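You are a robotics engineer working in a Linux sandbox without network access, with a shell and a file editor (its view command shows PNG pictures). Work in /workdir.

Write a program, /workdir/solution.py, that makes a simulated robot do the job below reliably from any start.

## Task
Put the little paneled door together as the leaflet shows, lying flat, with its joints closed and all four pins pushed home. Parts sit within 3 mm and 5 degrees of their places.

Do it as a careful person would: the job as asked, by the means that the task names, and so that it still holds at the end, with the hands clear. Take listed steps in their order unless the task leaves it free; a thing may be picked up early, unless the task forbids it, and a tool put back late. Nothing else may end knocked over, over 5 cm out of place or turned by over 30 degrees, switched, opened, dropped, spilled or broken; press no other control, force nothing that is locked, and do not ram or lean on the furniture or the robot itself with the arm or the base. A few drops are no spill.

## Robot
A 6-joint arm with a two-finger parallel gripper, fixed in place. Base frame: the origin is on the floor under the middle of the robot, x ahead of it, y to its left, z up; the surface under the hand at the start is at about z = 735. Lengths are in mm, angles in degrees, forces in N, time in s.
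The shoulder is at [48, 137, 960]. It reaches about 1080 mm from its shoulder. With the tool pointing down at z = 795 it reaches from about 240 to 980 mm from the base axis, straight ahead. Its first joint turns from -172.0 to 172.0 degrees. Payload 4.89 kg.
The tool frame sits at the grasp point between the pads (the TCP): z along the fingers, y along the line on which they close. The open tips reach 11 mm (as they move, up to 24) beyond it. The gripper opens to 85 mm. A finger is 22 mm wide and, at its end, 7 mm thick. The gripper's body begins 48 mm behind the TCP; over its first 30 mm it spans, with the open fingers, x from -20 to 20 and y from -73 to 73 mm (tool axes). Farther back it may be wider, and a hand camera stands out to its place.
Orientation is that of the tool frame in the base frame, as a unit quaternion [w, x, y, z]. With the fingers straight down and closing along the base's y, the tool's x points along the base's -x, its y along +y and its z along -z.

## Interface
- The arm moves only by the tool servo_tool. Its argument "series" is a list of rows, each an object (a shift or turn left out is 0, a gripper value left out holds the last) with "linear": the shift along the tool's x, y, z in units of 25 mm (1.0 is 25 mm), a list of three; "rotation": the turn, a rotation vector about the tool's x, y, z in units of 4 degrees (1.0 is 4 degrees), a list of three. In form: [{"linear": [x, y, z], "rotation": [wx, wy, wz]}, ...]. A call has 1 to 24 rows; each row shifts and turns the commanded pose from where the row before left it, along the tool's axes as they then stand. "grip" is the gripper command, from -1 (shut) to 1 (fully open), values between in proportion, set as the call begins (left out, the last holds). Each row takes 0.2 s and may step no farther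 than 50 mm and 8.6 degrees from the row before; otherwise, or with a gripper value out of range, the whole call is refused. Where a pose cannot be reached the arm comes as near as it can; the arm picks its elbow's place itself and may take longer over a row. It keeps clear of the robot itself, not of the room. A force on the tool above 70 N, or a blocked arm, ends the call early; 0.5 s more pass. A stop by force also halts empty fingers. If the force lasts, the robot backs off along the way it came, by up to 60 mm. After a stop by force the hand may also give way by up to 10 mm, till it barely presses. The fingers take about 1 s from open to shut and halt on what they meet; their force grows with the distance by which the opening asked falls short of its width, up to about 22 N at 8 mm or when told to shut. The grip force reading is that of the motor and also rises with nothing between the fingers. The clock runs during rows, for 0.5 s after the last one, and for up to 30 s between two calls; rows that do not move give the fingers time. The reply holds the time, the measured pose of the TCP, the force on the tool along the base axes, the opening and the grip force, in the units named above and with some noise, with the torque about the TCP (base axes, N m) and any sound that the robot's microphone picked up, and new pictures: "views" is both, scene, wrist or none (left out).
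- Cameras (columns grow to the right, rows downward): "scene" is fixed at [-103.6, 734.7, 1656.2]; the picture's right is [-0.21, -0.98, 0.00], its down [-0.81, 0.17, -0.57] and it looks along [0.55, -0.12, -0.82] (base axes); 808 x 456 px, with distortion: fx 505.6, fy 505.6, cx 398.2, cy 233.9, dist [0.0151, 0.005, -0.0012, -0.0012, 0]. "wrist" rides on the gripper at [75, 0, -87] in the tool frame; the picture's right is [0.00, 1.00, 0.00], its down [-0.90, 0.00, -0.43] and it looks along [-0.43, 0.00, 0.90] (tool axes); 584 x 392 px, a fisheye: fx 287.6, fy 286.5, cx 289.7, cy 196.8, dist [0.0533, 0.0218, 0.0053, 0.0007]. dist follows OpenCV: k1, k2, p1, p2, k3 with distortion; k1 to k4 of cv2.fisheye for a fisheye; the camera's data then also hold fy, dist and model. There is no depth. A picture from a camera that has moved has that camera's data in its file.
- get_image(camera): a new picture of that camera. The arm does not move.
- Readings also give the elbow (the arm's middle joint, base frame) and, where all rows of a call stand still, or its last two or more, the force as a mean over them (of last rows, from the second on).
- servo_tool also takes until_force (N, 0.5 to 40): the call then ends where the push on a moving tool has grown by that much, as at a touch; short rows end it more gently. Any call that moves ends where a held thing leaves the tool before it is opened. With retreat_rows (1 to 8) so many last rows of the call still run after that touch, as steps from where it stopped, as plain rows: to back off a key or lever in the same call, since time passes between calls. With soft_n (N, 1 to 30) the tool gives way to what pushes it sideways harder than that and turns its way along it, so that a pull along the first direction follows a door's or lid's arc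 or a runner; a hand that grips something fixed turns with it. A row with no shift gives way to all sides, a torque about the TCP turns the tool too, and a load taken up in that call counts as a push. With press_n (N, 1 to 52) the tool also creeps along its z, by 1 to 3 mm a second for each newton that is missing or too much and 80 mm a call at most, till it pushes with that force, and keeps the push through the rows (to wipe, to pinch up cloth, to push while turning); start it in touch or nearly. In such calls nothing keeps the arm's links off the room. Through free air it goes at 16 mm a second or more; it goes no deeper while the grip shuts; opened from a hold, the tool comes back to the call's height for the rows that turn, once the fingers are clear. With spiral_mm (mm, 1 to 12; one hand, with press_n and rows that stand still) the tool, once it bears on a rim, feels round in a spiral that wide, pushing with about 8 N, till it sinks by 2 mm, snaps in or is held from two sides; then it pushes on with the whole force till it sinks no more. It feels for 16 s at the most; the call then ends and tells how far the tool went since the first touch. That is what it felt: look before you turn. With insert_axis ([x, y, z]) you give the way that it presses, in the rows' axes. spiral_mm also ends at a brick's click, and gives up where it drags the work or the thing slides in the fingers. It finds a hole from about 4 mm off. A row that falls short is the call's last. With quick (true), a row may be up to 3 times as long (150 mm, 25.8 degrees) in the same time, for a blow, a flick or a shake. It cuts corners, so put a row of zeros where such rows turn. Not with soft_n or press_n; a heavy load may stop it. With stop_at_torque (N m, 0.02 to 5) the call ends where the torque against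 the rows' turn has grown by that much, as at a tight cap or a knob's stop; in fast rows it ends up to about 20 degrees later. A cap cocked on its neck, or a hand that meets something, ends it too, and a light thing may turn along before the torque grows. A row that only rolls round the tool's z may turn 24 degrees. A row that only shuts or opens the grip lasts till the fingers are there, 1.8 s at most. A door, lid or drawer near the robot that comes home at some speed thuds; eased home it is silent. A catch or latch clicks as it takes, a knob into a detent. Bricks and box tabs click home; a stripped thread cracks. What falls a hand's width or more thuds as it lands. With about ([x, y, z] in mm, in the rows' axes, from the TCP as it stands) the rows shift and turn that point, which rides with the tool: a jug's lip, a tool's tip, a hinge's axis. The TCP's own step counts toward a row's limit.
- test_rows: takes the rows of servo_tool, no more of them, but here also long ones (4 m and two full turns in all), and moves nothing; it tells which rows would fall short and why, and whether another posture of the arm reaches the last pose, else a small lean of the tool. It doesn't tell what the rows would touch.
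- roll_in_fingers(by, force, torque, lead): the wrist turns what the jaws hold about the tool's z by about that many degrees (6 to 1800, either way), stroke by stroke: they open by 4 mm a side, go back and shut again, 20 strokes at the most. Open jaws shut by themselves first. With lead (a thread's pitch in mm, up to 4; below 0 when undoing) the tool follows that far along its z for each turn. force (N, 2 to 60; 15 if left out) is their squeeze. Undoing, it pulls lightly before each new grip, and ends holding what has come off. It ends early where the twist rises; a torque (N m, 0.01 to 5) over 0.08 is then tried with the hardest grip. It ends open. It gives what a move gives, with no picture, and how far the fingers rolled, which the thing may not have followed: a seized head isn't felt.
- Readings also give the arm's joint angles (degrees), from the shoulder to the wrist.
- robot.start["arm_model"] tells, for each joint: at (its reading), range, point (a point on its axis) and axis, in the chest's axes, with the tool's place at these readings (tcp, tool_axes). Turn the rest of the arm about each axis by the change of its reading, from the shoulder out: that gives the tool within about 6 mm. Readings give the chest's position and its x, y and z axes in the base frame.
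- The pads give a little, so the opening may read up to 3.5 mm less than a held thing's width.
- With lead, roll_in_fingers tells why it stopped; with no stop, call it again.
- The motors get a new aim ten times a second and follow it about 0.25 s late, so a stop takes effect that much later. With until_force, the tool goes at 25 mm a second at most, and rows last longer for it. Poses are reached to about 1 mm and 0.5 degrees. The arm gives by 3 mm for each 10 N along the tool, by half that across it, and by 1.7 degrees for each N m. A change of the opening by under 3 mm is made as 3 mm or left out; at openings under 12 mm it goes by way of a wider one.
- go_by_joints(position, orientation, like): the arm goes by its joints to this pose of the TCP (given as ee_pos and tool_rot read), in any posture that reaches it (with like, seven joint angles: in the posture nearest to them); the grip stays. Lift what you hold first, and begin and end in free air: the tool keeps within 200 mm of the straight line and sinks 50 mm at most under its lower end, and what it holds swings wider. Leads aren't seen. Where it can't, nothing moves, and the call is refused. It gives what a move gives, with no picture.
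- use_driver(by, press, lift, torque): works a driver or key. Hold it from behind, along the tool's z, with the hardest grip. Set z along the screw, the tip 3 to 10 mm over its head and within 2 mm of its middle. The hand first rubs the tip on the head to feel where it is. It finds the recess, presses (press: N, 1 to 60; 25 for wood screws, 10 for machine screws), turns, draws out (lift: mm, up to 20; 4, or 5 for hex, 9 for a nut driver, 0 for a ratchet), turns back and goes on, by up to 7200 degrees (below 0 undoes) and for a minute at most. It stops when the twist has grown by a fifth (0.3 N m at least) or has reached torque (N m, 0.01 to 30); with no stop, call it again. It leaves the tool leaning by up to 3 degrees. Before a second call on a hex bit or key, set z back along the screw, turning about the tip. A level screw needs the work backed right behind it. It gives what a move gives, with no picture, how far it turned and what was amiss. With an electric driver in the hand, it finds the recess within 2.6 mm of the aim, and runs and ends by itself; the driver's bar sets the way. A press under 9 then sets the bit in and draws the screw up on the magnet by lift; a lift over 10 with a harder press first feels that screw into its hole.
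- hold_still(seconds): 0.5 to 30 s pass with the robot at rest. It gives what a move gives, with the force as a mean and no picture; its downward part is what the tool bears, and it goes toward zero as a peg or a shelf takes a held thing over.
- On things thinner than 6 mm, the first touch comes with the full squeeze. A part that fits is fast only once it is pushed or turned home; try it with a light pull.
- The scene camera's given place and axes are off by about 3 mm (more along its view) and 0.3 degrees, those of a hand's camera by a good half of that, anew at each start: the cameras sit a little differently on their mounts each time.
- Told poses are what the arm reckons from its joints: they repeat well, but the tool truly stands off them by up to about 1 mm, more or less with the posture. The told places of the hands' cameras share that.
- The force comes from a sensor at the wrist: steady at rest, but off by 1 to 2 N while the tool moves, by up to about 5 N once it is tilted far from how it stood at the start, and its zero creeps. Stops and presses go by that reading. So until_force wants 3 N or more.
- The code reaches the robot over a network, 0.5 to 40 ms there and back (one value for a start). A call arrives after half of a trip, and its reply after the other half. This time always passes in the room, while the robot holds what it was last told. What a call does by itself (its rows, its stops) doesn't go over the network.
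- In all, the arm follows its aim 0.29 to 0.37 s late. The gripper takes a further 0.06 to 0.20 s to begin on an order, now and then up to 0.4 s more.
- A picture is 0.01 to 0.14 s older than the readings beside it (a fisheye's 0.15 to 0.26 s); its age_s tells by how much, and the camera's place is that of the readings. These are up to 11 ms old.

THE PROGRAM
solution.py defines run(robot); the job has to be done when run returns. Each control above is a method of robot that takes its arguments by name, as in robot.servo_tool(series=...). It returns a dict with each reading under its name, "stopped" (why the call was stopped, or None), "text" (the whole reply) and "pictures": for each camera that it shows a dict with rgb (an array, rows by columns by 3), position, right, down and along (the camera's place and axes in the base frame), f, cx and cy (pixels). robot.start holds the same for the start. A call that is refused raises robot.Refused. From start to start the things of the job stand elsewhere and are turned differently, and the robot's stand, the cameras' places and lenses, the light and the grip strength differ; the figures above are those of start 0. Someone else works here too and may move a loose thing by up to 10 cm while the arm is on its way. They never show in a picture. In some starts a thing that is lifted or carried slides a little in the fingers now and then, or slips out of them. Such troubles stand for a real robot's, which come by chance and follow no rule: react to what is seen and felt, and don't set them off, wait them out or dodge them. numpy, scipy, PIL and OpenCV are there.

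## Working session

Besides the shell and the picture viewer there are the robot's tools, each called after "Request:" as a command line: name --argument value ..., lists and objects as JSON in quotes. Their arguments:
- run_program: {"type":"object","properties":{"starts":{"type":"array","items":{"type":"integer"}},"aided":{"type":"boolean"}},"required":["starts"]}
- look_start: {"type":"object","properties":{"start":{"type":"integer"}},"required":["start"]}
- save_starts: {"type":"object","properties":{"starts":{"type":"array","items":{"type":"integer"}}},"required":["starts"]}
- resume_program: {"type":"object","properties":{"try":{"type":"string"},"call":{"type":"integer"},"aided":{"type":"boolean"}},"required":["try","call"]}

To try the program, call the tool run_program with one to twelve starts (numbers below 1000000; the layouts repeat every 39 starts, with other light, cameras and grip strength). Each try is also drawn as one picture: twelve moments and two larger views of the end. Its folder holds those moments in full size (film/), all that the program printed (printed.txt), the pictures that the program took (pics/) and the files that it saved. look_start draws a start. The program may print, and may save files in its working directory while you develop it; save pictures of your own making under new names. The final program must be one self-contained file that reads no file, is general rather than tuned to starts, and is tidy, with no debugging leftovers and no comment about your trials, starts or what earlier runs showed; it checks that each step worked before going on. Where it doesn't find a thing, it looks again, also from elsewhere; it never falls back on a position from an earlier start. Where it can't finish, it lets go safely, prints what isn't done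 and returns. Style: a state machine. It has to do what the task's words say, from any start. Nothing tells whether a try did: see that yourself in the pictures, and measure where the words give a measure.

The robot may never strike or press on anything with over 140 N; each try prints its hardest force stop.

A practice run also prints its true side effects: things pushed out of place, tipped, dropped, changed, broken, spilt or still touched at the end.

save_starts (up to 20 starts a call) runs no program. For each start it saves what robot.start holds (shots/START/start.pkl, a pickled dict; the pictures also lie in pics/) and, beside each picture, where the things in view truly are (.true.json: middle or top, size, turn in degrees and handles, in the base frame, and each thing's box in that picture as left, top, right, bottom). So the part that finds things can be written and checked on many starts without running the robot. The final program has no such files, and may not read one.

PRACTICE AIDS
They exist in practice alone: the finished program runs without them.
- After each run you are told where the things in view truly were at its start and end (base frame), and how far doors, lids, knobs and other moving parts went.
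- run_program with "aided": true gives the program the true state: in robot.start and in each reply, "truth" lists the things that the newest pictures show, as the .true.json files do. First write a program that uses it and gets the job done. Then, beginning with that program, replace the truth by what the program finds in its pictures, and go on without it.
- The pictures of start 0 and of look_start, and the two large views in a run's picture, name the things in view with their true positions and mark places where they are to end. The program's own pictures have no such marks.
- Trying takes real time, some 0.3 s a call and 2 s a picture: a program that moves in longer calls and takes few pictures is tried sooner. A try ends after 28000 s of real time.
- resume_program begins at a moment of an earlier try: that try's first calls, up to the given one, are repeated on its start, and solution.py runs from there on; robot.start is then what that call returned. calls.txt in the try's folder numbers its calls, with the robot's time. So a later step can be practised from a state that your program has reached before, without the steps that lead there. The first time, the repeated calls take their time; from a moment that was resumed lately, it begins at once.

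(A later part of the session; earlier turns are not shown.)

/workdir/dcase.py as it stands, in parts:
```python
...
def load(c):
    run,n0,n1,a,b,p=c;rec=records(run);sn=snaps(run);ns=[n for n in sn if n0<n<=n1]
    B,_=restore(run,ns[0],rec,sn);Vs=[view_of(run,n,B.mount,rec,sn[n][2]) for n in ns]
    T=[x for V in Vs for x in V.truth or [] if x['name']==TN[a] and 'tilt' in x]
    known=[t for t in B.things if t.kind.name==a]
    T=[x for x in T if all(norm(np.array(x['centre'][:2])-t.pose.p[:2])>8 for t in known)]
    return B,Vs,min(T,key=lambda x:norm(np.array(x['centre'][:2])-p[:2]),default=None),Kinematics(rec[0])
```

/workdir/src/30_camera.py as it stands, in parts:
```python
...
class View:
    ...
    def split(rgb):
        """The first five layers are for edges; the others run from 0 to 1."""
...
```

View /workdir/runs/058_start352/film.png

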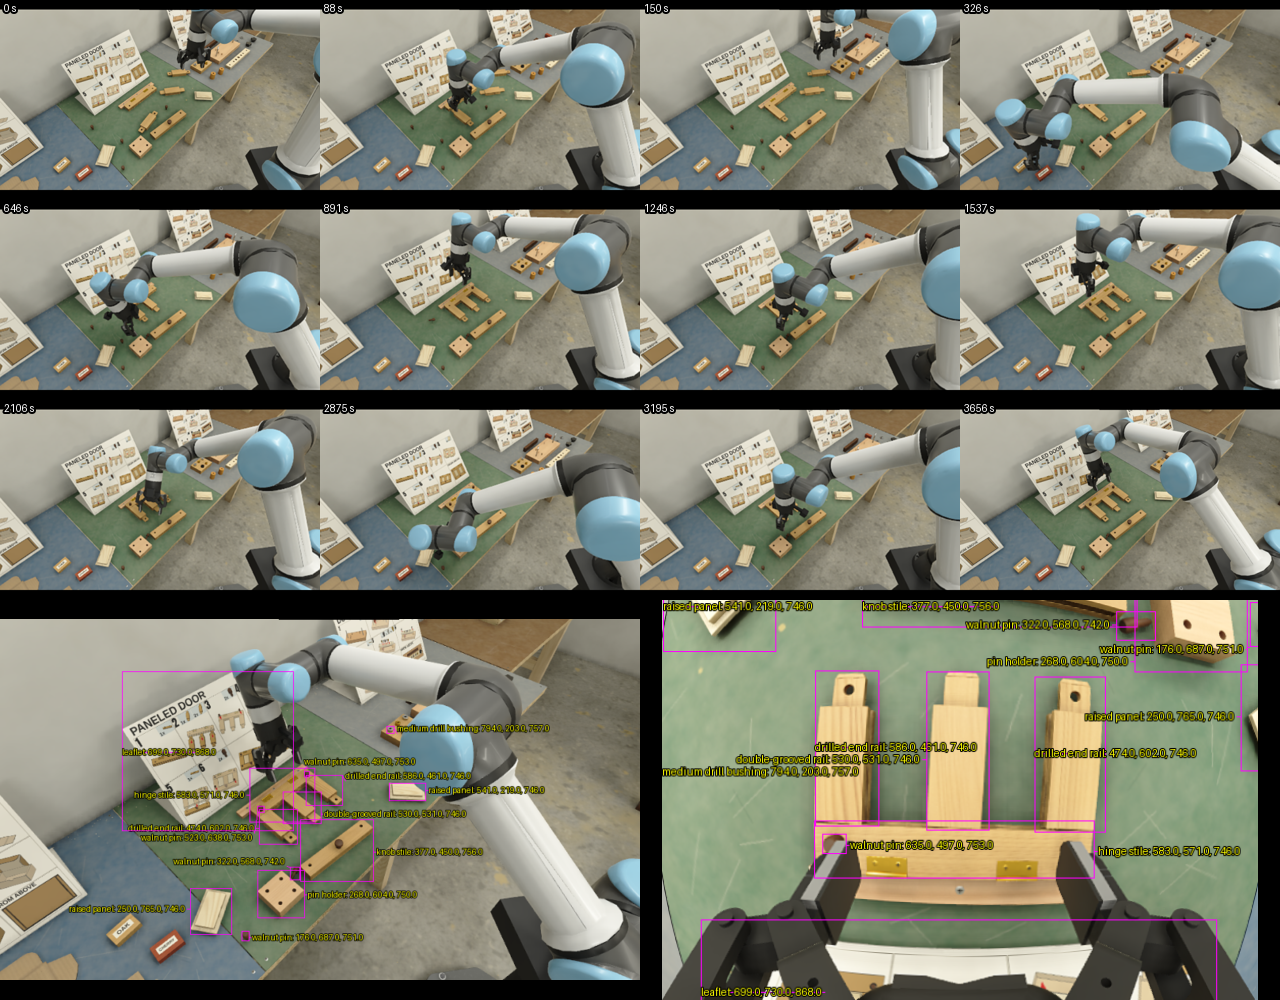

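```bash
cd /workdir; ls runs/058_start352; ls runs/058_start352/pics | wc -l; sed -n 1,6p runs/058_start352/calls.txt | cut -c1-300; grep -n -i "left the tool\|stopp" runs/058_start352/calls.txt | head -20 | cut -c1-250; cat src/70_hands.py
```

```text
calls.txt
film
film.png
pics
printed.txt
solution.py
1150
1 0.0 s get_image
2 2.3 s servo_tool
3 3.1 s servo_tool
4 5.7 s servo_tool
5 6.5 s servo_tool
6 9.6 s servo_tool


# ----------------------------------------------------------------------------------------------
# Handling
# ----------------------------------------------------------------------------------------------

TOUCH, SLIDE_FORCE, PLUG_FORCE = 5.0, 11.0, 10.0


def between_pads(held):
    """The pose of a pin in the tool's frame once the pads have brought it into the plane between them."""
    head, axis = held([0, 0, PIN_HEAD]) * [1, 0, 1], unit(held.axes[:, 2] * [1, 0, 1])
    return Pose(head - PIN_HEAD * axis, np.stack([np.cross([0, 1, 0], axis), [0, 1, 0], axis], 1))


class Worker:
    """Looks at, carries and pushes things, and checks each of these as it goes."""

    def __init__(self, robot):
        self.arm, self.bench = Arm(robot), Bench()
        self.planner = Planner(self.bench, self.arm.kinematics)
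        self.grasp = None

    def go(self, *goals, **options):
        if not self.arm.move(*goals, **options):
            raise Setback(f"a move ended early ({self.arm.hindrance})")

    def travel(self, goal):
        """Goes over the things to a raised hand, with a load or else with open fingers."""
        if self.grasp:
            self.go(*self.planner.route(self.arm.aim, goal, self.grasp), pace=25)
            self.check_hold()
        else:
            self.go(*self.planner.route(self.arm.aim, goal), opening=FULL_OPENING)

    def view(self):
        picture = self.arm.picture()
        return View(picture, self.arm.pose, self.arm.opening, self.bench.mount)

    def glance(self, hand, *wanted):
        """Brings what is known up to date from a picture there; gives the things that it leaves in doubt."""
        self.travel(hand)
        if self.arm.opening < FULL_OPENING - 3:
            self.arm.grip(FULL_OPENING)
        gone = self.bench.update([self.view()])
        return gone + [thing for thing in wanted if not credible(thing.likeness, thing) and thing not in gone]

    def look(self, hand, *wanted):
        """Makes sure that the things are where they are thought to be, if need be from a second side."""
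        doubted = self.glance(hand, *wanted)
        if len(doubted) == 1:
            middle = doubted[0].middle
            first = unit(hand(CAMERA_PLACE) - middle)
            doubted = self.glance(self.planner.vantage(middle, lambda eye: 2 * min(norm(unit(eye) - first), 0.45)
                                                       + unit(eye)[2] - norm(eye) / 150), *doubted)
        if doubted:
            self.bench.forget(*doubted)
            raise Setback(f"the {doubted[0].kind.name} is not where it was")

    def look_at(self, thing, hand=None):
        """Looks at a thing from that hand, or from another if there is none that looks down on it."""
        if hand is None or unit(hand(CAMERA_PLACE) - thing.middle)[2] < 0.65:
            hand = self.planner.vantage(thing.middle, lambda eye: unit(eye)[2] - norm(eye) / 150)
        self.look(hand, thing)

    def examine(self, guess):
        """Fits a guessed thing anew in close pictures from three sides, and takes it up if they bear it out."""
        bench, middle, views, eyes = self.bench, guess.middle, [], []
        for _ in range(3):
            hand = self.planner.vantage(middle, lambda eye: min([1.0] + [norm(unit(eye) - other) for other in eyes])
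                                        - norm(eye) / 400)
            self.travel(hand)
            views.append(self.view())
            eyes.append(unit(hand(CAMERA_PLACE) - middle))
        if guess.kind is PIN:
            score, thing = bench.fit_pin(middle, views)
        else:
            score, thing = bench.fit_part(guess.kind, guess.pose, views)
        if credible(score, thing):
            bench.admit(score, thing)

    def check_hold(self):
        if not self.arm.holds(self.grasp.width):
            raise Setback(f"the {self.grasp.thing.kind.name} is not in the fingers")

    def approach(self, hand, opening):
        """Comes down from hovering along the fingers, feeling for the last of the way."""
        if norm(self.arm.aim.p - hand.backed(HOVER).p) > 12 or abs(wrap(self.arm.aim.turn - hand.turn)) > 8:
            self.travel(hand.backed(HOVER))
        self.go(hand.backed(45), opening=opening)
        if not self.arm.move(hand, guard=TOUCH + 2, pace=12):
            self.planner.snags.extend(fingertips(hand, opening))
            raise Setback("the fingers meet something on their way down")

    def withdraw(self):
        self.go(self.arm.aim.backed(HOVER))

    def take(self, grasp):
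        """Looks at a thing once more and closes the fingers on it; False if the plan no longer holds."""
        thing = grasp.thing
        self.look_at(thing, grasp.hand.backed(HOVER))
        hand = grasp.hand.carried(grasp.stance, thing.stance)
        if (abs(wrap(hand.turn - grasp.hand.turn)) > 25 or not self.planner.works_at(hand)
                or self.planner.judge(hand, grasp.opening, grasp.width, [thing])[1]):
            return False
        self.approach(hand, grasp.opening)
        self.arm.grip(0)
        grasp.hand, grasp.stance, grasp.held = hand, thing.stance, hand.inverse() * thing.pose
        if grasp.rough:
            grasp.width = max(self.arm.opening, 7.5)
        elif thing.kind is PIN:
            grasp.held = between_pads(grasp.held)
        self.grasp, thing.slot, thing.socket = grasp, None, None
        if not self.arm.holds(grasp.width):
            self.planner.snags.extend(fingertips(hand, grasp.opening))
            raise Setback(f"the fingers do not get hold of the {thing.kind.name}")
        return True

    def lift(self):
        self.go(self.arm.aim.shifted(CARRY_HEIGHT * UP), pace=15)
        self.check_hold()

    def let_go(self):
        """Opens the fingers and draws them back; the thing is taken to stay as it was held."""
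        grasp, self.grasp = self.grasp, None
        thing, pose = grasp.thing, self.arm.pose * grasp.held
        if thing.kind is PIN and pose.tilt > 15:
            thing.pose, thing.freedom = pose, LEANING
        else:
            thing.pose = flat(*pose.p[:2], BENCH_HEIGHT, pose.yaw)
            thing.freedom = STANDING if thing.kind is PIN else LEVEL
        self.arm.grip(grasp.opening)
        self.withdraw()

    def set_down(self, hand):
        """Lowers the load until the bench bears it."""
        self.travel(hand.shifted(CARRY_HEIGHT * UP))
        self.arm.move(hand.shifted(-2 * UP), guard=TOUCH, pace=8)
        self.check_hold()
        if self.arm.pose.p[2] - hand.p[2] > (25 if self.grasp.thing.freedom is PERCHED else 12):
            raise Setback(f"something is under the {self.grasp.thing.kind.name}")

    def carry(self, grasp, parking):
        """Moves a thing to the grasp's target on the bench; one that may topple or roll has to be found anew."""
        thing = grasp.thing
        if self.take(grasp):
            self.lift()
            self.set_down(grasp.release)
            self.let_go()
            if parking:
                self.planner.parked[thing.kind].append(grasp.target.pose.p)
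            if thing.upended:
                self.bench.forget(thing)
            elif thing.freedom is LEANING:
                self.bench.forget(thing)
                self.examine(thing)
            else:
                self.look_at(thing, self.arm.aim)

    def slide(self, grasp, slot):
        """Slides a part that lies before its slot into it, in the fingers."""
        part, bench = grasp.thing, self.bench
        if not self.take(grasp):
            return
        frame = bench.frame_of(slot)
        across, along = frame.axes[:, 0], frame.axes[:, 1]
        goal = grasp.hand.carried(part.pose, slot.nearest(frame, part, slot.push_length))
        beyond = 0.0 if slot.push_length else bench.overtravel()
        for aside in (0.0, 1.4, -1.4, 2.8, -2.8):
            short = (goal.p - self.arm.pose.p) @ along + 4 * (aside != 0)
            self.arm.move(goal.shifted(aside * across - short * along), guard=SLIDE_FORCE, pace=4)
            self.arm.move(goal.shifted(aside * across + beyond * along), guard=SLIDE_FORCE, pace=6)
            self.check_hold()
            jammed = (goal.p - self.arm.pose.p) @ along > 9
            if not jammed:
                break
        self.let_go()
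        self.look_at(part, self.arm.aim)
        if jammed:
            raise Setback(f"the {part.kind.name} does not slide in")

    def push(self, thing, hand, way, distance, opening):
        """Pushes a flat part with the fingertips, from the hand that just touches it."""
        start = hand.shifted(-8 * way)
        self.approach(start, opening)
        self.arm.move(hand.shifted(distance * way), guard=SLIDE_FORCE, pace=6)
        thing.pose = Pose(thing.pose.p + way * max(0.0, (self.arm.pose.p - hand.p) @ way), thing.pose.axes)
        self.go(self.arm.aim.shifted(-5 * way))
        self.withdraw()
        self.look_at(thing)

    def plug(self, grasp):
        """Puts a pin into the hole at the grasp's target."""
        if not self.take(grasp):
            return
        pin, (owner, index) = grasp.thing, grasp.target.socket
        self.lift()
        self.travel(setting(grasp.held, grasp.release.turn, owner.mouth(index) + 36 * UP))
        sight = self.measure_pin(owner)
        depth = self.probe(owner.mouth(index))
        if depth < 6:
            down = -self.arm.pose.axes[2]
            way = sight if sight @ down > 0.5 else down
            grasp.held.p -= way * depth / (way @ down)
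            self.feel_for_hole(owner.mouth(index))
        self.let_go()
        self.bench.seat(pin, (owner, index))
        self.look_at(pin, self.arm.aim)

    def measure_pin(self, owner):
        """Sees in one picture where the held pin's tip and its hole are.

        Gives the line of sight to the tip, in the tool's frame; along it the picture tells little.
        """
        grasp, view = self.grasp, self.view()
        pin, held = grasp.thing, grasp.held
        pin.pose, pin.freedom = self.arm.pose * held, PINCHED
        refine(pin, [view], self.bench.besides(pin), (10, 8, 6, 4, 3, 3), 2.5)
        seen = self.arm.pose.inverse() * pin.pose
        sight = unit(seen.p - self.arm.pose.local(view.frame.p))
        shifted = Pose(seen.p + sight * (sight @ (held.p - seen.p)), held.axes)
        grasp.held = seen if angle_between(held, seen) > 7 else shifted
        if not self.bench.follow(owner, [view]):
            raise Setback(f"the {owner.kind.name} is not where it was")
        return sight

    def probe(self, spot):
        """Lowers the held pin gently onto a spot of a part's top; gives how deep its tip went in."""
        grasp = self.grasp
        above = setting(grasp.held, grasp.release.turn, spot + 6 * UP)
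        if self.arm.aim.p[2] < above.p[2]:
            self.go(self.arm.aim.at_height(above.p[2]))
        self.arm.settle(above)
        room = min(PIN_SHANK + 7.5, fingertip_height(above, grasp.width) - spot[2])
        self.arm.move(self.arm.aim.shifted(-room * UP), guard=PLUG_FORCE, pace=1.5)
        self.check_hold()
        return spot[2] - self.arm.pose(grasp.held.p)[2]

    def feel_for_hole(self, mouth):
        """Probes before and behind a hole's mouth until the held pin sinks in."""
        for aside in (0.0, 2.2, -2.2, 4.4, -4.4, 6.6, -6.6):
            depth = self.probe(mouth + aside * about_z(self.arm.aim.turn)[:, 0])
            if depth > 5.5:
                return
            if depth > 2.5:
                raise Setback("the pin turns in the fingers")
        raise Setback("the pin does not go into its hole")

    def press(self, pin):
        """Pushes a pin down with the shut fingertips, and feels whether it is home."""
        owner, index = pin.socket
        top = owner.mouth(index) + (PIN_LENGTH - PIN_SHANK) * UP
        hand = self.planner.pressing(top)
        self.travel(hand.backed(HOVER))
        self.arm.grip(0)
        self.go(hand.shifted(22 * UP))
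        for force in (18.0, 28.0, 40.0):
            self.arm.move(hand.shifted(-(4 + 0.3 * force) * UP), guard=force, pace=4)
            proud = self.arm.pose.p[2] - hand.p[2]
            self.go(self.arm.aim.shifted((8 + 0.3 * force) * UP))
            if proud < 2.0:
                break
        self.go(hand.shifted(22 * UP), hand.backed(HOVER))
        if proud < -3.5:
            self.bench.forget(pin)
            raise Setback("a pin is not in its hole")
        pin.pose.p[2] = top[2] - PIN_LENGTH + proud * (proud > 3.5)
        pin.slot = pin.socket if proud < 3.5 else None

    def put_back(self):
        """Puts a lifted part back where it lay flat, and anything else on free mat."""
        grasp, hand = self.grasp, self.grasp.hand
        if grasp.thing.freedom is not LEVEL:
            grasp.blockers = []
            spots = [spot for spot in self.planner.parking(grasp.thing) if not spot.socket]
            if self.planner.aim(grasp, spots, self.bench.things) is not None:
                hand = grasp.release
        self.go(self.arm.aim.at_height(max(self.arm.aim.p[2], grasp.hand.p[2] + CARRY_HEIGHT)))
        self.set_down(hand)

    def come_clear(self):
        """After a setback: puts down what is still held, lets go, and raises the hand."""
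        grasp = self.grasp
        if grasp:
            if self.arm.holds(grasp.width) and self.arm.pose.p[2] > grasp.hand.p[2] + 3:
                    self.put_back()
            self.grasp = None
            self.bench.forget(grasp.thing)
            self.arm.grip(grasp.opening)
        low = BENCH_HEIGHT + 110 - self.arm.aim.p[2]
        if low > 0:
            self.arm.move(self.arm.aim.backed(low / np.cos(np.radians(min(abs(self.arm.aim.lean), 45)))))
```

```bash
cd /workdir; cat src/45_door.py; ls runs/058_start352/pics | head -8; cat runs/058_start352/printed.txt | head -20; awk '{print $NF}' runs/058_start352/calls.txt | sort | uniq -c
```

```text
# ----------------------------------------------------------------------------------------------
# The door
# ----------------------------------------------------------------------------------------------

class Slot:
    """The place of a flat part in the door; the part slides into it along the door's y.

    It is laid down run_up short of its place, slid in the fingers, and pushed with the fingertips
    over the last push_length.  lane is the half width that the part and the fingers need.
    """

    def __init__(self, kind, x, y, yaw, run_up, push_length, lane, play=1.0, side_play=2.4):
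        self.kind, self.pose = kind, flat(x, y, 0, yaw)
        self.run_up, self.push_length, self.play, self.side_play = run_up, push_length, play, side_play
        self.half_width, depth, _ = abs(self.pose.axes @ kind.size)
        self.lane = Solid(box((x - lane, x + lane), (y - run_up - depth - 10, y + depth), (-5, 60)))

    def poses(self, door, short=0.0):
        """The poses that the part may have when it is still short of its place by that much."""
        return [door * flat(0, -short) * self.pose * flat(0, 0, 0, turn) for turn in range(0, 360, self.kind.symmetry)]

    def error(self, door, thing):
        """How far a part is beside its place, short of it, and turned."""
        beside, ahead, _ = door.local(thing.pose.p) - self.pose.p
        return beside, -ahead, wrap(thing.pose.yaw - door.yaw - self.pose.yaw, self.kind.symmetry)

    def nearest(self, door, thing, short):
        """That one of poses() which a part reaches with the least turning."""
        return min(self.poses(door, short), key=lambda pose: abs(wrap(pose.yaw - thing.pose.yaw)))

    def suits(self, thing):
        return thing.kind is self.kind and thing.freedom is LEVEL

    def lined_up(self, door, thing):
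        beside, short, turn = self.error(door, thing)
        return (self.suits(thing) and abs(beside) < self.side_play + 6 and abs(turn) < 6
                and -5 < short < self.run_up + 12)

    def seats(self, door, thing, slack=0.0):
        beside, short, turn = self.error(door, thing)
        skew = abs(np.radians(turn)) * self.kind.size[0] * (self.kind.size[0] > 100)
        return (self.suits(thing) and abs(beside) < self.side_play + slack and abs(turn) < 3 + slack
                and -3.0 - slack < short + skew < self.play + slack)


BATTEN_PLACE = flat(0, 32.7)
HINGE_SLOT = Slot(HINGE_STILE, 0, 0, 0, run_up=30, push_length=45, lane=120, play=3.0, side_play=12.0)
RAIL_SLOTS = [Slot(kind, x, -65, yaw, run_up=40, push_length=0, lane=46)
              for kind, x, yaw in ((MIDDLE_RAIL, 0, 90), (END_RAIL, -90, -90), (END_RAIL, 90, 90))]
PANEL_SLOTS = [Slot(PANEL, x, -65, 90, run_up=132, push_length=76, lane=57, play=1.6, side_play=4.0) for x in (-45, 45)]
KNOB_SLOT = Slot(KNOB_STILE, 0, -130, 180, run_up=43, push_length=0, lane=120, play=1.2)
INNER_SLOTS = RAIL_SLOTS + PANEL_SLOTS
SLOTS = INNER_SLOTS + [KNOB_SLOT]
PINNED_SLOTS = RAIL_SLOTS[:0:-1]  # in the order of the hinge stile's holes
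000_scene.json
000_scene.png
000_wrist.json
000_wrist.png
001_scene.json
001_scene.png
003_wrist.json
003_wrist.png
While fitting the three rails: a move ended early (stopped in row 11: the held thing left the tool; the commanded pose is now the measured one).
While fitting the three rails: a move ended early (stopped in row 4: the held thing left the tool; the commanded pose is now the measured one).
While pinning the hinge side: a move ended early (stopped in row 9: the held thing left the tool; the commanded pose is now the measured one).
While pinning the hinge side: the end rail is not where it was.
While fitting the three rails: the middle rail does not go further in.
While fitting the three rails: the middle rail does not go further in.
While fitting the three rails: the end rail does not go further in.
While fitting the three rails: the middle rail does not go further in.
While fitting the three rails: the middle rail does not go further in.
While fitting the three rails: the end rail does not go further in.
While fitting the three rails: the middle rail does not go further in.
While fitting the three rails: the middle rail does not go further in.
Not done: middle rail, end rail, end rail, panel, panel, knob stile, pin, pin, pin, pin
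      1 get_image
   1411 servo_tool
```

```bash
cd /workdir; cat src/50_bench.py
```

```text
# ----------------------------------------------------------------------------------------------
# What is known of the bench
# ----------------------------------------------------------------------------------------------

BENCH_HEIGHT = 735.0
CLUTTER_HEIGHT = 48.0
UNLIKELY, LIKELY, CERTAIN, PLAIN = 0.35, 0.6, 0.75, 0.86
BADGE_WEIGHTS = {"brass": 1.5, "walnut": 0.5}


class Chart:
    """A grid on the bench, onto which the layers of several pictures are laid."""

    def __init__(self, frame, x, y, pitch):
        self.frame, self.pitch = frame, pitch
        self.corner = np.array([x[0], y[0]], float)
        ticks = [np.arange(low, high, pitch) for low, high in (x, y)]
        self.points = frame(np.stack(np.meshgrid(*ticks, [0.0], indexing="ij"), -1)[:, :, 0])

    def cells(self, points):
        """Points as (column, row) of the grid, the way View.read takes them."""
        return ((self.frame.local(points)[..., :2] - self.corner) / self.pitch)[..., ::-1]

    def layers(self, views, names, height, hiding=(), unseen=0.0):
        """The layers at that height; steep and near sights count most, those of hiding things not at all.

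        Spots that no picture shows get the value unseen.
        """
        points = self.points + height * UP
        sums, weights = np.full((len(names), *points.shape[:2]), 1e-3 * unseen), 1e-3
        for view in views:
            clear = view.clear.copy()
            for thing in hiding:
                for solid in thing.kind.bodies:
                    view.paint(clear, thing.pose(solid.points), 0.0, rim=2)
            pixels, sight = view.project(points), view.frame.p - points
            weight = view.read(clear, pixels) * (sight[..., 2] / norm(sight)) ** 2 * 300 / norm(sight)
            sums += [weight * view.read(view.layers[name], pixels) for name in names]
            weights = weights + weight
        return dict(zip(names, (sums / weights).astype(np.float32)))

    def distances(self, free):
        """How far each cell is from the nearest one that is not free."""
        return np.minimum(cv2.distanceTransform(free, cv2.DIST_L2, 5), 500) * self.pitch

    def peaks(self, score, least, apart, count):
        """The cells of the highest scores, best first."""
        score = score.copy()
        for _ in range(count):
            row, column = np.unravel_index(np.argmax(score), score.shape)
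            if score[row, column] < least:
                return
            cv2.circle(score, (int(column), int(row)), int(apart / self.pitch), -1.0, -1)
            yield row, column

    def matches(self, kind, layers, count=6):
        """The level poses at which a kind's shape fits the layers best."""
        span = np.ceil((norm(kind.size[:2]) + 9) / self.pitch) * self.pitch
        ticks = np.arange(-span, span + 0.1, self.pitch)
        grid = np.stack(np.meshgrid(ticks, ticks, [THICKNESS / 2], indexing="ij"), -1)[:, :, 0]
        main = kind.marks[0][0]
        badges = [mark for mark in kind.marks if mark[0] in BADGE_WEIGHTS]
        yaws = np.arange(0, kind.symmetry if badges else min(kind.symmetry, 180), 4.0)
        best, best_yaw = np.full(self.points.shape[:2], -1.0, np.float32), 0.0
        for yaw in yaws:
            distance = Thing(kind, flat(0, 0, 0, yaw)).distance(grid)
            inside, outside = distance < -1, (distance > 3) & (distance < 9)
            score = cv2.filter2D(layers[main], -1, inside / inside.sum() - outside / outside.sum())
            for name, points in badges:
                kernel = np.zeros(inside.shape)
                cells = np.rint((points @ about_z(yaw).T + span)[:, :2] / self.pitch).astype(int)
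                np.add.at(kernel, tuple(cells.T), 1 / len(cells))
                score += BADGE_WEIGHTS[name] * (cv2.filter2D(layers[name], -1, kernel) - 0.6)
            best, best_yaw = np.maximum(best, score), np.where(score > best, yaw, best_yaw)
        return [Pose(self.points[cell], about_z(self.frame.yaw + best_yaw[cell]))
                for cell in self.peaks(best, 0.2, 16, count)]


def fitted(thing, views, others, spans=(7, 4, 2.5, 2.5), doubt=5.0):
    """Refines a guessed thing; gives its likeness and the thing."""
    refine(thing, views, others, spans, doubt)
    return likeness(thing, views, others) or 0.0, thing


def credible(score, thing):
    """Whether a close look has borne a thing out; a dark pin in a shadow shows less of its outline."""
    return (score or 0.0) >= (LIKELY if thing.kind is PIN else CERTAIN)


def best_of(scored):
    return max(scored, key=lambda pair: pair[0], default=(0.0, None))


def ranked(scored, least):
    return sorted((pair for pair in scored if pair[0] >= least), key=lambda pair: -pair[0])


def pin_pose(head, yaw, tilt):
    """A pin from the middle of its head, which is tilted from the upright towards yaw."""
    return Pose(head, rotation(tilt * about_z(yaw)[:, 1])) * flat(0, 0, -PIN_HEAD)


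class Bench:
    """The things on the bench, kept up to date from the pictures.

    home is the door's frame when its hinge stile lies against the batten, and front is the column
    of the chart in which the bench ends.
    """

    def __init__(self):
        self.things = []
        self.mount = self.home = self.chart = self.leaflet = self.room = self.clutter = self.front = None

    def all(self, *kinds):
        return [thing for thing in self.things if thing.kind in kinds]

    def one(self, kind):
        return self.all(kind)[0]

    def besides(self, *things):
        return [thing for thing in self.things if thing not in things]

    def obstacles(self, *ignoring):
        return self.besides(*ignoring) + [self.leaflet] * (self.leaflet is not None)

    def loose(self):
        return [thing for thing in self.things if thing.kind not in (BATTEN, HOLDER) and not self.joined(thing)]

    def joined(self, thing):
        """Whether a thing is in the door, or partly in."""
        if thing.kind is PIN:
            return thing.socket is not None and thing.socket[0].kind is not HOLDER
        if thing.kind is HINGE_STILE:
            return thing.slot is not None or any(map(self.part_in, SLOTS))
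        door = self.frame_of(KNOB_SLOT)
        return any(slot.lined_up(door, thing) and slot.error(door, thing)[1] < slot.run_up - 16 for slot in SLOTS)

    def loose_pins(self):
        return [pin for pin in self.all(PIN) if not self.joined(pin)]

    def riders(self, thing):
        """The loose pins that rest on top of a flat part."""
        return [pin for pin in self.loose_pins() if thing.kind is not PIN
                and pin.bulk[:, 2].min() > BENCH_HEIGHT + 10 and thing.distance(pin.bulk).min() < 3]

    def fallen(self):
        """The flat parts that do not lie flat on the bench."""
        return [thing for thing in self.things if thing.freedom is PERCHED or thing.upended]

    def doubtful(self):
        """What the last pictures hardly bore out; flat things are excused while a missing one may lie on them."""
        excused = any(kind is not PIN for kind in self.missing())
        return [thing for thing in self.besides(*self.all(BATTEN))
                if not thing.slot and (thing.likeness or 0) < PLAIN and (thing.kind is PIN or not excused)]

    def forget(self, *things):
        """Drops things from what is known, together with those that they hold."""
        gone = list(things)
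        if any(thing.kind is HINGE_STILE for thing in gone):
            gone += [thing for thing in self.besides(*gone) if thing.slot]
        gone += [thing for thing in self.besides(*gone) if thing.socket and thing.socket[0] in gone]
        self.things = self.besides(*gone)

    def missing(self):
        return [kind for kind, count in STOCK.items() for _ in range(count - len(self.all(kind, UPENDED.get(kind))))]

    def frame_of(self, slot):
        """The frame that a slot is given in."""
        return next((stile.pose for stile in self.all(HINGE_STILE) if slot is not HINGE_SLOT), self.home)

    def part_in(self, slot):
        return next((thing for thing in self.things if thing.slot is slot), None)

    def pin_in(self, socket):
        return next((thing for thing in self.things if thing.socket == socket), None)

    def in_lane(self, slot, part):
        """The things, other than the door and the part, that are in the way into a slot."""
        frame = self.frame_of(slot)
        return [thing for thing in self.besides(part, *self.all(BATTEN)) if not self.joined(thing)
                and slot.lane.distance(frame.local(thing.bulk)).min() < (5 if thing.kind is PIN else 0)]

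    def overtravel(self):
        """How far beyond its place a part is pushed, so that the batten is sure to stop the door."""
        return 3.5 + np.clip(-self.home.local(self.one(HINGE_STILE).pose.p)[1], 0.0, 30.0)

    def floor(self, point):
        """The height of the flat thing under a point, or of the bench; a narrow gap does not count."""
        eye, feet = np.array([*point[:2], BENCH_HEIGHT + 500]), ring(*point[:2], BENCH_HEIGHT, 3, 6)
        hits = [thing.entry(eye, feet, thing.kind.solids).min() for thing in self.besides(*self.all(PIN))]
        return BENCH_HEIGHT + 500 * (1 - min([1.0] + hits))

    def clutter_gap(self, points, radii):
        """The least gap of the spheres to other people's things."""
        if self.clutter is None:
            return np.inf
        cells = np.clip(self.chart.cells(points), 0, np.subtract(self.clutter.shape[::-1], 1))
        beside, above = View.read(self.clutter, cells) - 1, points[:, 2] - BENCH_HEIGHT - CLUTTER_HEIGHT
        return (np.maximum(beside, above) - radii).min()

    def brink(self, points, kind):
        """The risk that a thing dropped at the points falls off the bench; it is 1 at the front edge."""
        inside = (self.chart.cells(points)[..., 0] - self.front) * self.chart.pitch
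        return np.exp(-np.clip(inside, 0, None) / (50 if kind is PIN else 35))

    def adopt(self, base):
        """Sets the work place by the batten, whose front faces the robot's base."""
        pose = self.one(BATTEN).pose
        self.home = pose * flat(0, 0, 0, 0 if pose.local(base)[1] < 0 else 180) * BATTEN_PLACE.inverse()
        self.one(BATTEN).pose = self.home * BATTEN_PLACE
        self.chart = Chart(self.home, (-450, 450), (-390, 230), 2.0)

    def update(self, views):
        """Fits the known things to new pictures; gives those that seem to be no longer there."""
        gone = []
        for thing in sorted(self.besides(*self.all(BATTEN)), key=lambda thing: list(STOCK).index(thing.kind.part)):
            if thing.socket:
                self.seat(thing, thing.socket)
            if thing.slot in INNER_SLOTS and self.closed():
                thing.pose = thing.slot.poses(self.frame_of(thing.slot))[0]
            elif not self.follow(thing, views):
                gone.append(thing)
        self.note_slots()
        return gone

    def follow(self, thing, views):
        """Fits one thing anew where the pictures show it well; False if they show that it is gone."""
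        others, before = self.besides(thing), thing.pose
        views = [view for view in views if view.looks_down_on(thing.middle)]
        thing.likeness = likeness(thing, views, others)
        if thing.likeness is None:
            return True
        score = fitted(thing, views, others, doubt=0.5 if thing.slot else 1.5)[0]
        if score >= max(LIKELY, thing.likeness - 0.1):
            thing.likeness = score
            if thing.kind is END_RAIL and thing.slot is None:
                self.orient(thing, views)
            if thing.freedom is LEANING:
                self.support(thing)
        else:
            thing.pose = before
        return max(score, thing.likeness) >= UNLIKELY

    def note_slots(self):
        """Marks the flat parts that sit in their places, and unmarks those that have left them."""
        if self.home is None or not self.all(HINGE_STILE):
            return
        for slot in [HINGE_SLOT, KNOB_SLOT] + INNER_SLOTS:
            frame, part, slack = self.frame_of(slot), self.part_in(slot), 3.0 * self.locked(slot)
            if part and not slot.seats(frame, part, slack + 1.5):
                part.slot = None
            for thing in self.all(slot.kind):
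                if thing.slot is None and slot.seats(frame, thing, slack):
                    thing.slot = slot

    def closed(self):
        """Whether the knob stile is on, or very nearly so."""
        return any(KNOB_SLOT.seats(self.frame_of(KNOB_SLOT), stile, slack=8.0) for stile in self.all(KNOB_STILE))

    def locked(self, slot):
        """Whether a pin or the knob stile holds the part in a slot, so that it cannot be a little way out."""
        pinned = [PINNED_SLOTS[pin.socket[1]] for pin in self.all(PIN)
                  if pin.slot and pin.socket[0].kind is HINGE_STILE]
        return slot in pinned or (slot in INNER_SLOTS and self.closed())

    @staticmethod
    def seat(pin, socket):
        """Stands a pin in a hole, at the height that it has."""
        x, y, z = socket[0].mouth(socket[1])
        pin.pose, pin.socket, pin.freedom = flat(x, y, max(pin.pose.p[2], z - PIN_SHANK)), socket, SOCKETED

    def support(self, pin):
        """Works out whether a pin lies, or stands on its head, on its tip or in a hole."""
        (x, y, z), floor = pin.middle, self.floor(pin.middle)
        if pin.pose.tilt > 160:
            pin.pose, pin.freedom = Pose([x, y, floor + PIN_LENGTH], rotation([180, 0, 0])), STANDING
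        elif pin.freedom is LEANING:
            for tilt, height in PIN_RESTS:
                if abs(pin.pose.tilt - tilt) < 5.5 and abs(z - floor - height) < 3:
                    pin.pose = pin_pose([x, y, floor + height], pin.stance.yaw, tilt)
        elif self.hole_under(pin):
            self.seat(pin, self.hole_under(pin))
        elif abs(pin.pose.p[2] - BENCH_HEIGHT) < 2.5:
            pin.pose, pin.freedom = flat(*pin.pose.p[:2], BENCH_HEIGHT), STANDING

    def hole_under(self, pin):
        """The socket that an upright pin is in or over, if any."""
        for owner in self.all(HINGE_STILE, KNOB_STILE, HOLDER):
            for index in range(len(owner.kind.holes)):
                if norm((owner.mouth(index) - pin.pose.p)[:2]) < 5:
                    return owner, index
        return None

    def orient(self, rail, views):
        """Turns an end rail's frame round if the pictures show its groove on the other side."""
        rail.groove_evidence += groove_evidence(rail, views, self.besides(rail))
        if rail.groove_evidence < 0:
            rail.pose, rail.groove_evidence = rail.pose * flat(0, 0, 0, 180), -rail.groove_evidence

    def search(self, views, least, kinds=tuple(STOCK)[:-1]):
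        """Takes up the missing flat things that have that likeness, looking first at their places in the door."""
        for kind, guesses in itertools.product(kinds, (self.joined_parts, self.level_parts)):
            for score, thing in ranked(guesses(kind, views), least) if kind in self.missing() else ():
                self.admit(score, thing)
        for rail in self.all(END_RAIL):
            if rail.slot is None and rail.groove_evidence == 0:
                self.orient(rail, views)

    def has_room_for(self, thing):
        """Whether such a thing is still missing, and would be no deeper inside another one than a tenon is."""
        return thing.kind.part in self.missing() and not any(
            other.distance(thing.middle) < (5 if other.kind is thing.kind else -4) or thing.distance(other.middle) < -4
            for other in self.obstacles())

    def admit(self, score, thing):
        """Takes a thing up; from now on it is not judged by brass, which glares from some sides."""
        if self.has_room_for(thing):
            self.things.append(thing)
            thing.likeness, thing.marks = score, [mark for mark in thing.marks if mark[0] != "brass"]
            self.note_slots()

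    def joined_parts(self, kind, views):
        """Guesses at a thing in its place in or behind the door."""
        if kind is HINGE_STILE:
            return [self.fit_level(kind, self.home, views)] if self.home else []
        places = [BATTEN_PLACE] * (kind is BATTEN) + [slot.pose for slot in SLOTS if slot.kind is kind]
        return [self.fit_level(kind, stile.pose * place, views) for stile in self.all(HINGE_STILE) for place in places]

    def shapes(self, kind, views, height, unseen):
        """The level poses at which the pictures show a kind's shape at that height, outside the known things."""
        hiding = self.obstacles(*self.all(BATTEN)) if kind is HINGE_STILE else self.obstacles()
        layers = self.chart.layers(views, list({name for name, _ in kind.marks}), height, hiding, unseen)
        turns = (0, 180) if kind.part is KNOB_STILE else (0,)
        return [pose * flat(0, 0, 0, turn) for pose in self.chart.matches(kind, layers) for turn in turns]

    def level_parts(self, kind, views):
        """Guesses at a thing that lies flat on the bench."""
        height = min(kind.size[2], THICKNESS)
        return [self.fit_level(kind, pose, views) for pose in self.shapes(kind, views, height, 0.0)]

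    def perched_parts(self, kind, views):
        """Guesses at a part that rests on other things, aslant or flat."""
        slants = [Pose([0, 0, 23], rotation(turn)) for turn in ([22, 0, 0], [-22, 0, 0], [0, 16, 0], [0, -16, 0])]
        rests = {33: slants + [flat(0, 0, 18)], 48: [flat(0, 0, 33), flat(0, 0, 41)]}
        return [self.fit_part(kind, pose * rest * flat(0, 0, -THICKNESS / 2), views)
                for height in rests for pose in self.shapes(kind, views, height, 0.5) for rest in rests[height]]

    def upended_parts(self, kind, views):
        """Guesses at a part that stands on its edge, or leans from there."""
        poses = self.shapes(UPENDED[kind], views, 36, 0.5) if kind in UPENDED else ()
        return [self.fit_part(UPENDED[kind], pose * Pose([0, 0, 22], rotation([roll, 0, 0])) * flat(0, 0, -20), views)
                for pose in poses for roll in (0, 22, -22)]

    def fit_level(self, kind, pose, views):
        """Fits a thing that lies flat; a part of the door is judged among those that seem to be joined to it."""
        score, part = fitted(Thing(kind, pose), views, self.things)
        fellows = self.fellows(part, views)
        return fitted(part, views, self.things + fellows) if fellows else (score, part)

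    def fellows(self, part, views):
        """The other parts and pins whose faces show at their places in the door, if that part is at its own."""
        stiles = [part] if part.kind is HINGE_STILE else self.all(HINGE_STILE)
        places = [(slot, stile.pose) for stile in stiles for slot in [HINGE_SLOT] + SLOTS]
        others = [Thing(slot.kind, door * slot.pose) for slot, door in places if not slot.seats(door, part, slack=3.0)]
        if len(others) == len(places):
            return []
        others += [Thing(PIN, Pose(stile.mouth(index) - PIN_SHANK * UP)) for stile in others + [part]
                   if stile.kind in (HINGE_STILE, KNOB_STILE) for index in (0, 1)]
        return [other for other in others if mark_scores(other, views, [])[0][0] > LIKELY]

    def fit_part(self, kind, pose, views):
        """Fits a flat part freely, and lays it on the bench if that is where it comes out."""
        score, part = fitted(Thing(kind, pose, PERCHED), views, self.things, (12, 9, 6, 4, 2.5, 2.5), 12.0)
        if part.pose.tilt < 3 and part.pose.p[2] < BENCH_HEIGHT + 3:
            return self.fit_level(kind, flat(*part.pose.p[:2], BENCH_HEIGHT, part.pose.yaw), views)
        return score * (part.bulk[:, 2].min() > BENCH_HEIGHT - 5), part

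    def guesses(self, kind, views, least):
        """Unknown things of a kind that the pictures seem to show, as (likeness, thing), best first."""
        ways = (self.joined_parts, self.level_parts, self.perched_parts, self.upended_parts)
        found = self.pins(views) if kind is PIN else [guess for way in ways for guess in way(kind, views)]
        distinct = []
        for score, thing in ranked(found, least):
            if all(norm(thing.middle - other.middle) > 8 for _, other in distinct):
                distinct.append((score, thing))
        return distinct[:8]

    def pins(self, views):
        """Guesses at pins, from the round walnut spots at the heights that a head can have."""
        heights = (7.0, 17.0, 27.0, 37.0, 47.0)
        radius = norm(lattice(18, 18, (0, 0), self.chart.pitch)).reshape(19, 19)
        disc, around = radius < 6.5, (radius > 12) & (radius < 18)
        scores = [cv2.filter2D(self.chart.layers(views, ["walnut"], height, self.all(PIN))["walnut"], -1,
                               disc / disc.sum() - around / around.sum()) for height in heights]
        level = np.argmax(scores, 0)
        knobs = [thing.middle[:2] for thing in self.all(KNOB_STILE)]
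        guesses = []
        for cell in self.chart.peaks(np.max(scores, 0), 0.3, 12, 16):
            head = self.chart.points[cell] + heights[level[cell]] * UP
            if all(norm(head[:2] - knob) > 22 for knob in knobs):
                guesses.append(self.fit_pin(head, views))
        return guesses

    def fit_pin(self, head, views):
        """The best account of a pin whose head is seen near that point: upright, leaning, lying or on its head."""
        eyes = [view.frame.p - head for view in views if view.sample("walnut", head[None])[1][0]]
        sight = sum(eye / norm(eye) ** 3 for eye in eyes) + 1e-9 * UP

        def guess(z, yaw=0.0, tilt=0.0):
            return pin_pose(head + sight * (z - head[2]) / sight[2], yaw, tilt)

        def walnut(pose):
            samples = [view.sample("walnut", pose(lattice(0, 0, (2, 32), 3))) for view in views]
            return sum(values[seen].sum() for values, seen in samples)

        poses = [guess(z) for z in {BENCH_HEIGHT + PIN_HEAD, max(BENCH_HEIGHT + PIN_HEAD, head[2])}]
        score, pin = best_of(fitted(Thing(PIN, pose, UPRIGHT), views, self.things) for pose in poses)
        lowest = BENCH_HEIGHT if self.hole_under(pin) else self.floor(pin.middle)
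        options = [(score * (pin.pose.p[2] > lowest - 4), pin)]
        ways = itertools.product({BENCH_HEIGHT, self.floor(head)}, ((40, 23.0), (84, 7.0), (178, 7.0)))
        for floor, (tilt, height) in ways if options[0][0] < 0.9 else ():
            pose = max((guess(floor + height, yaw, tilt) for yaw in range(0, 360, 15)), key=walnut)
            score, pin = fitted(Thing(PIN, pose, LEANING), views, self.things, (6, 5, 4, 3, 2.5, 2.5))
            if pin.pose.tilt > 15:
                options.append((score - 0.08, pin))
        score, pin = best_of(options)
        self.support(pin)
        return score, pin

    def find_leaflet(self, views):
        """Finds the leaflet's bottom edge behind the batten, and then where the white ends on it."""
        def white(points):
            samples = [view.sample("white", points) for view in views]
            return sum((values - 0.4) * seen for values, seen in samples) / (0.5 + sum(seen for _, seen in samples))

        poses = [self.chart.frame * flat(0, y, 0, yaw) for y in range(50, 150, 3) for yaw in range(-10, 11)]
        above, before = (white(np.array([pose(lattice(120, (y, y), (z, z), 8)) for pose in poses]))
                         for y, z in ((2, 5.5), (-4, 0)))
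        pose = poses[np.argmax((above - before).mean(1))]
        strip = lattice(450, (3, 3), (8, 8), 4)
        middle = strip[np.argmax(np.convolve(white(pose(strip)), np.ones(105), "same"))]
        score, leaflet = fitted(Thing(LEAFLET, pose * flat(middle[0], 0)), views, self.things)
        if score >= LIKELY:
            self.leaflet = leaflet

    def map_room(self, views):
        """Charts how far each spot is from the edge of the job's mat and from other people's things."""
        layers = self.chart.layers(views, ["mat"], 0.0, self.things)
        square = np.ones((5, 5), np.uint8)
        green = cv2.morphologyEx((layers["mat"] > 0.5).astype(np.uint8), cv2.MORPH_OPEN, square)
        mat = cv2.fillConvexPoly(np.zeros_like(green), cv2.convexHull(cv2.findNonZero(green)), 1)
        foreign = self.chart.layers(views, ["foreign"], 12.0, self.obstacles())["foreign"] > 0.6
        self.front = np.argmax(mat.mean(0) > 0.3)
        foreign[:, :self.front + 6] = False
        foreign = cv2.morphologyEx(foreign.astype(np.uint8), cv2.MORPH_OPEN, square)
        self.room, self.clutter = self.chart.distances(mat * (1 - foreign)), self.chart.distances(1 - foreign)
```

```bash
cd /workdir; export OMP_NUM_THREADS=1; cat runs/058_start352/pics/003_wrist.json | head -c 600; echo; cat > h10.py <<'E'
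import json,glob,numpy as np,sys
run=sys.argv[1]
U=np.array([[0.624,-0.781],[0.781,0.624]]);O=np.array([578,576])
T={int(l.split()[0]):float(l.split()[1]) for l in open(f'runs/{run}/calls.txt')}
out=[]
for f in glob.glob(f'runs/{run}/pics/*_wrist.json'):
    j=json.load(open(f));n=int(f.split('/')[-1].split('_')[0])
    p=np.array(j['position']);out.append((n,*(U@(p[:2]-O)).round(),round(p[2]-735)))
out.sort()
a,b=map(int,sys.argv[2:4])
print(' '.join(f"{n}@{T.get(n,0):.0f}({u:.0f},{v:.0f},{z})" for n,u,v,z in out if a<=n<=b))
E
python3 h10.py 058_start352 0 420
```

```text
{"position": [475.7, 512.7, 1145.2], "right": [-0.6284, 0.7779, -0.0024], "down": [0.7645, 0.6181, 0.1831], "along": [0.1439, 0.1132, -0.983], "f": 287.6, "cx": 289.7, "cy": 196.8, "fy": 286.5, "dist": [0.0533, 0.0218, 0.0053, 0.0007], "model": "fisheye", "age_s": 0.173}
0@0(113,-259,345) 3@3(-14,-119,410) 6@10(-3,-169,381) 8@15(-243,-147,301) 11@20(-203,-117,281) 14@25(-3,-58,211) 16@30(-3,-258,251) 19@60(196,-119,281) 21@69(237,-149,301) 25@75(-217,10,141) 29@86(-16,-131,203) 43@105(-90,-178,203) 45@114(-90,-177,203) 56@135(-91,-138,202) 59@140(28,-230,223) 69@170(-1,-168,380) 71@177(-242,-147,300) 74@184(-202,-118,280) 76@187(-1,-58,210) 78@191(-2,-258,250) 81@200(198,-117,281) 84@208(238,-149,300) 87@212(-118,-269,220) 89@231(-326,-237,137) 93@243(9,-104,138) 95@249(-332,-256,240) 98@255(-332,-58,261) 100@262(-62,-106,330) 103@270(-93,-28,300) 106@275(87,-27,300) 109@283(308,2,280) 111@288(297,-269,240) 114@296(-118,-270,219) 116@301(-325,-238,138) 120@310(9,-103,138) 122@319(362,-177,219) 124@323(569,-205,138) 128@332(286,19,138) 131@340(-392,-200,218) 134@348(-599,-242,137) 137@356(-330,-1,137) 139@360(-391,-205,239) 142@370(-329,-4,158) 145@379(-598,-246,157) 147@385(-135,-279,219) 150@389(-7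,-113,138) 153@396(-258,-102,182) 157@403(-387,-194,229) 159@405(-592,-235,148) 162@410(-324,7,148) 166@416(396,-166,240) 168@419(602,-192,159) 171@425(319,31,160) 175@432(-392,-177,218) 177@435(-554,-265,138) 179@440(-287,-25,136) 182@447(219,-138,203) 192@479(-1,-178,202) 194@484(-1,-178,202) 204@505(-1,-137,202) 206@512(248,23,202) 215@550(-2,-168,380) 217@555(-241,-147,301) 219@562(-202,-118,281) 221@566(-1,-58,211) 224@571(-2,-258,250) 226@577(198,-116,280) 228@582(238,-149,300) 231@590(-119,-269,220) 233@594(-326,-237,138) 236@603(9,-103,138) 238@608(-332,-256,240) 240@612(-331,-57,261) 243@620(-62,-107,330) 245@626(-93,-28,300) 248@632(87,-26,300) 250@637(309,1,280) 252@646(298,-269,240) 255@653(-119,-269,220) 257@658(-326,-238,139) 260@666(9,-103,139) 262@670(-410,-175,220) 264@674(-574,-263,139) 266@679(-306,-22,139) 269@687(-385,-194,229) 271@691(-592,-234,148) 274@697(-323,6,148) 276@702(-392,-204,239) 278@708(-329,-6,157) 281@712(-599,-246,157) 284@715(-391,-176,223) 286@718(-556,-265,141) 288@721(-287,-25,142) 290@725(-135,-280,220) 292@728(-7,-113,138) 296@736(-260,-103,181) 299@742(-393,-198,220) 301@750(-598,-239,138) 304@756(-329,2,138) 307@760(395,-165,241) 309@762(602,-193,160) 313@768(319,30,160) 315@775(253,24,203) 326@792(88,-178,203) 328@798(88,-175,203) 338@828(89,-138,202) 340@833(-231,-207,223) 347@851(88,-78,191) 354@867(89,-77,225) 362@884(-273,-66,212) 371@905(-2,-168,380) 373@926(-241,-147,300) 375@931(-203,-119,280) 378@939(-2,-57,211) 380@943(-2,-258,251) 382@948(197,-116,281) 384@952(239,-149,301) 386@956(-175,-72,219) 388@961(-48,93,138) 391@969(-383,-41,138) 394@977(-119,-269,220) 396@981(-327,-238,138) 399@988(9,-103,138) 401@993(-420,-173,219) 403@998(-583,-261,138) 405@1007(-315,-21,137) 407@1012(-332,-257,240) 409@1017(-332,-57,260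) 411@1021(-63,-106,330) 414@1029(-93,-29,300) 417@1037(87,-27,300) 419@1043(309,2,279)
```

```bash
cd /workdir; export OMP_NUM_THREADS=1; python3 h10.py 058_start352 420 700 | tr ' ' '\n' | grep -E ",-5[6-9],21[01]\)" | head; cat > sheet.py <<'E'
import sys,cv2,numpy as np
run=sys.argv[1];ns=sys.argv[2:]
ims=[]
for n in ns:
    im=cv2.imread(f'runs/{run}/pics/{int(n):03d}_wrist.png');cv2.putText(im,n,(5,20),0,0.7,(0,0,255),2);ims.append(im)
while len(ims)%3: ims.append(ims[0]*0)
cv2.imwrite('v/a.png',np.vstack([np.hstack(ims[i:i+3]) for i in range(0,len(ims),3)]))
E
python3 sheet.py 058_start352 6 69 215 338 354 362 371 378 380
```

```text
498@1252(-1,-58,210)
623@1590(-1,-57,210)
```

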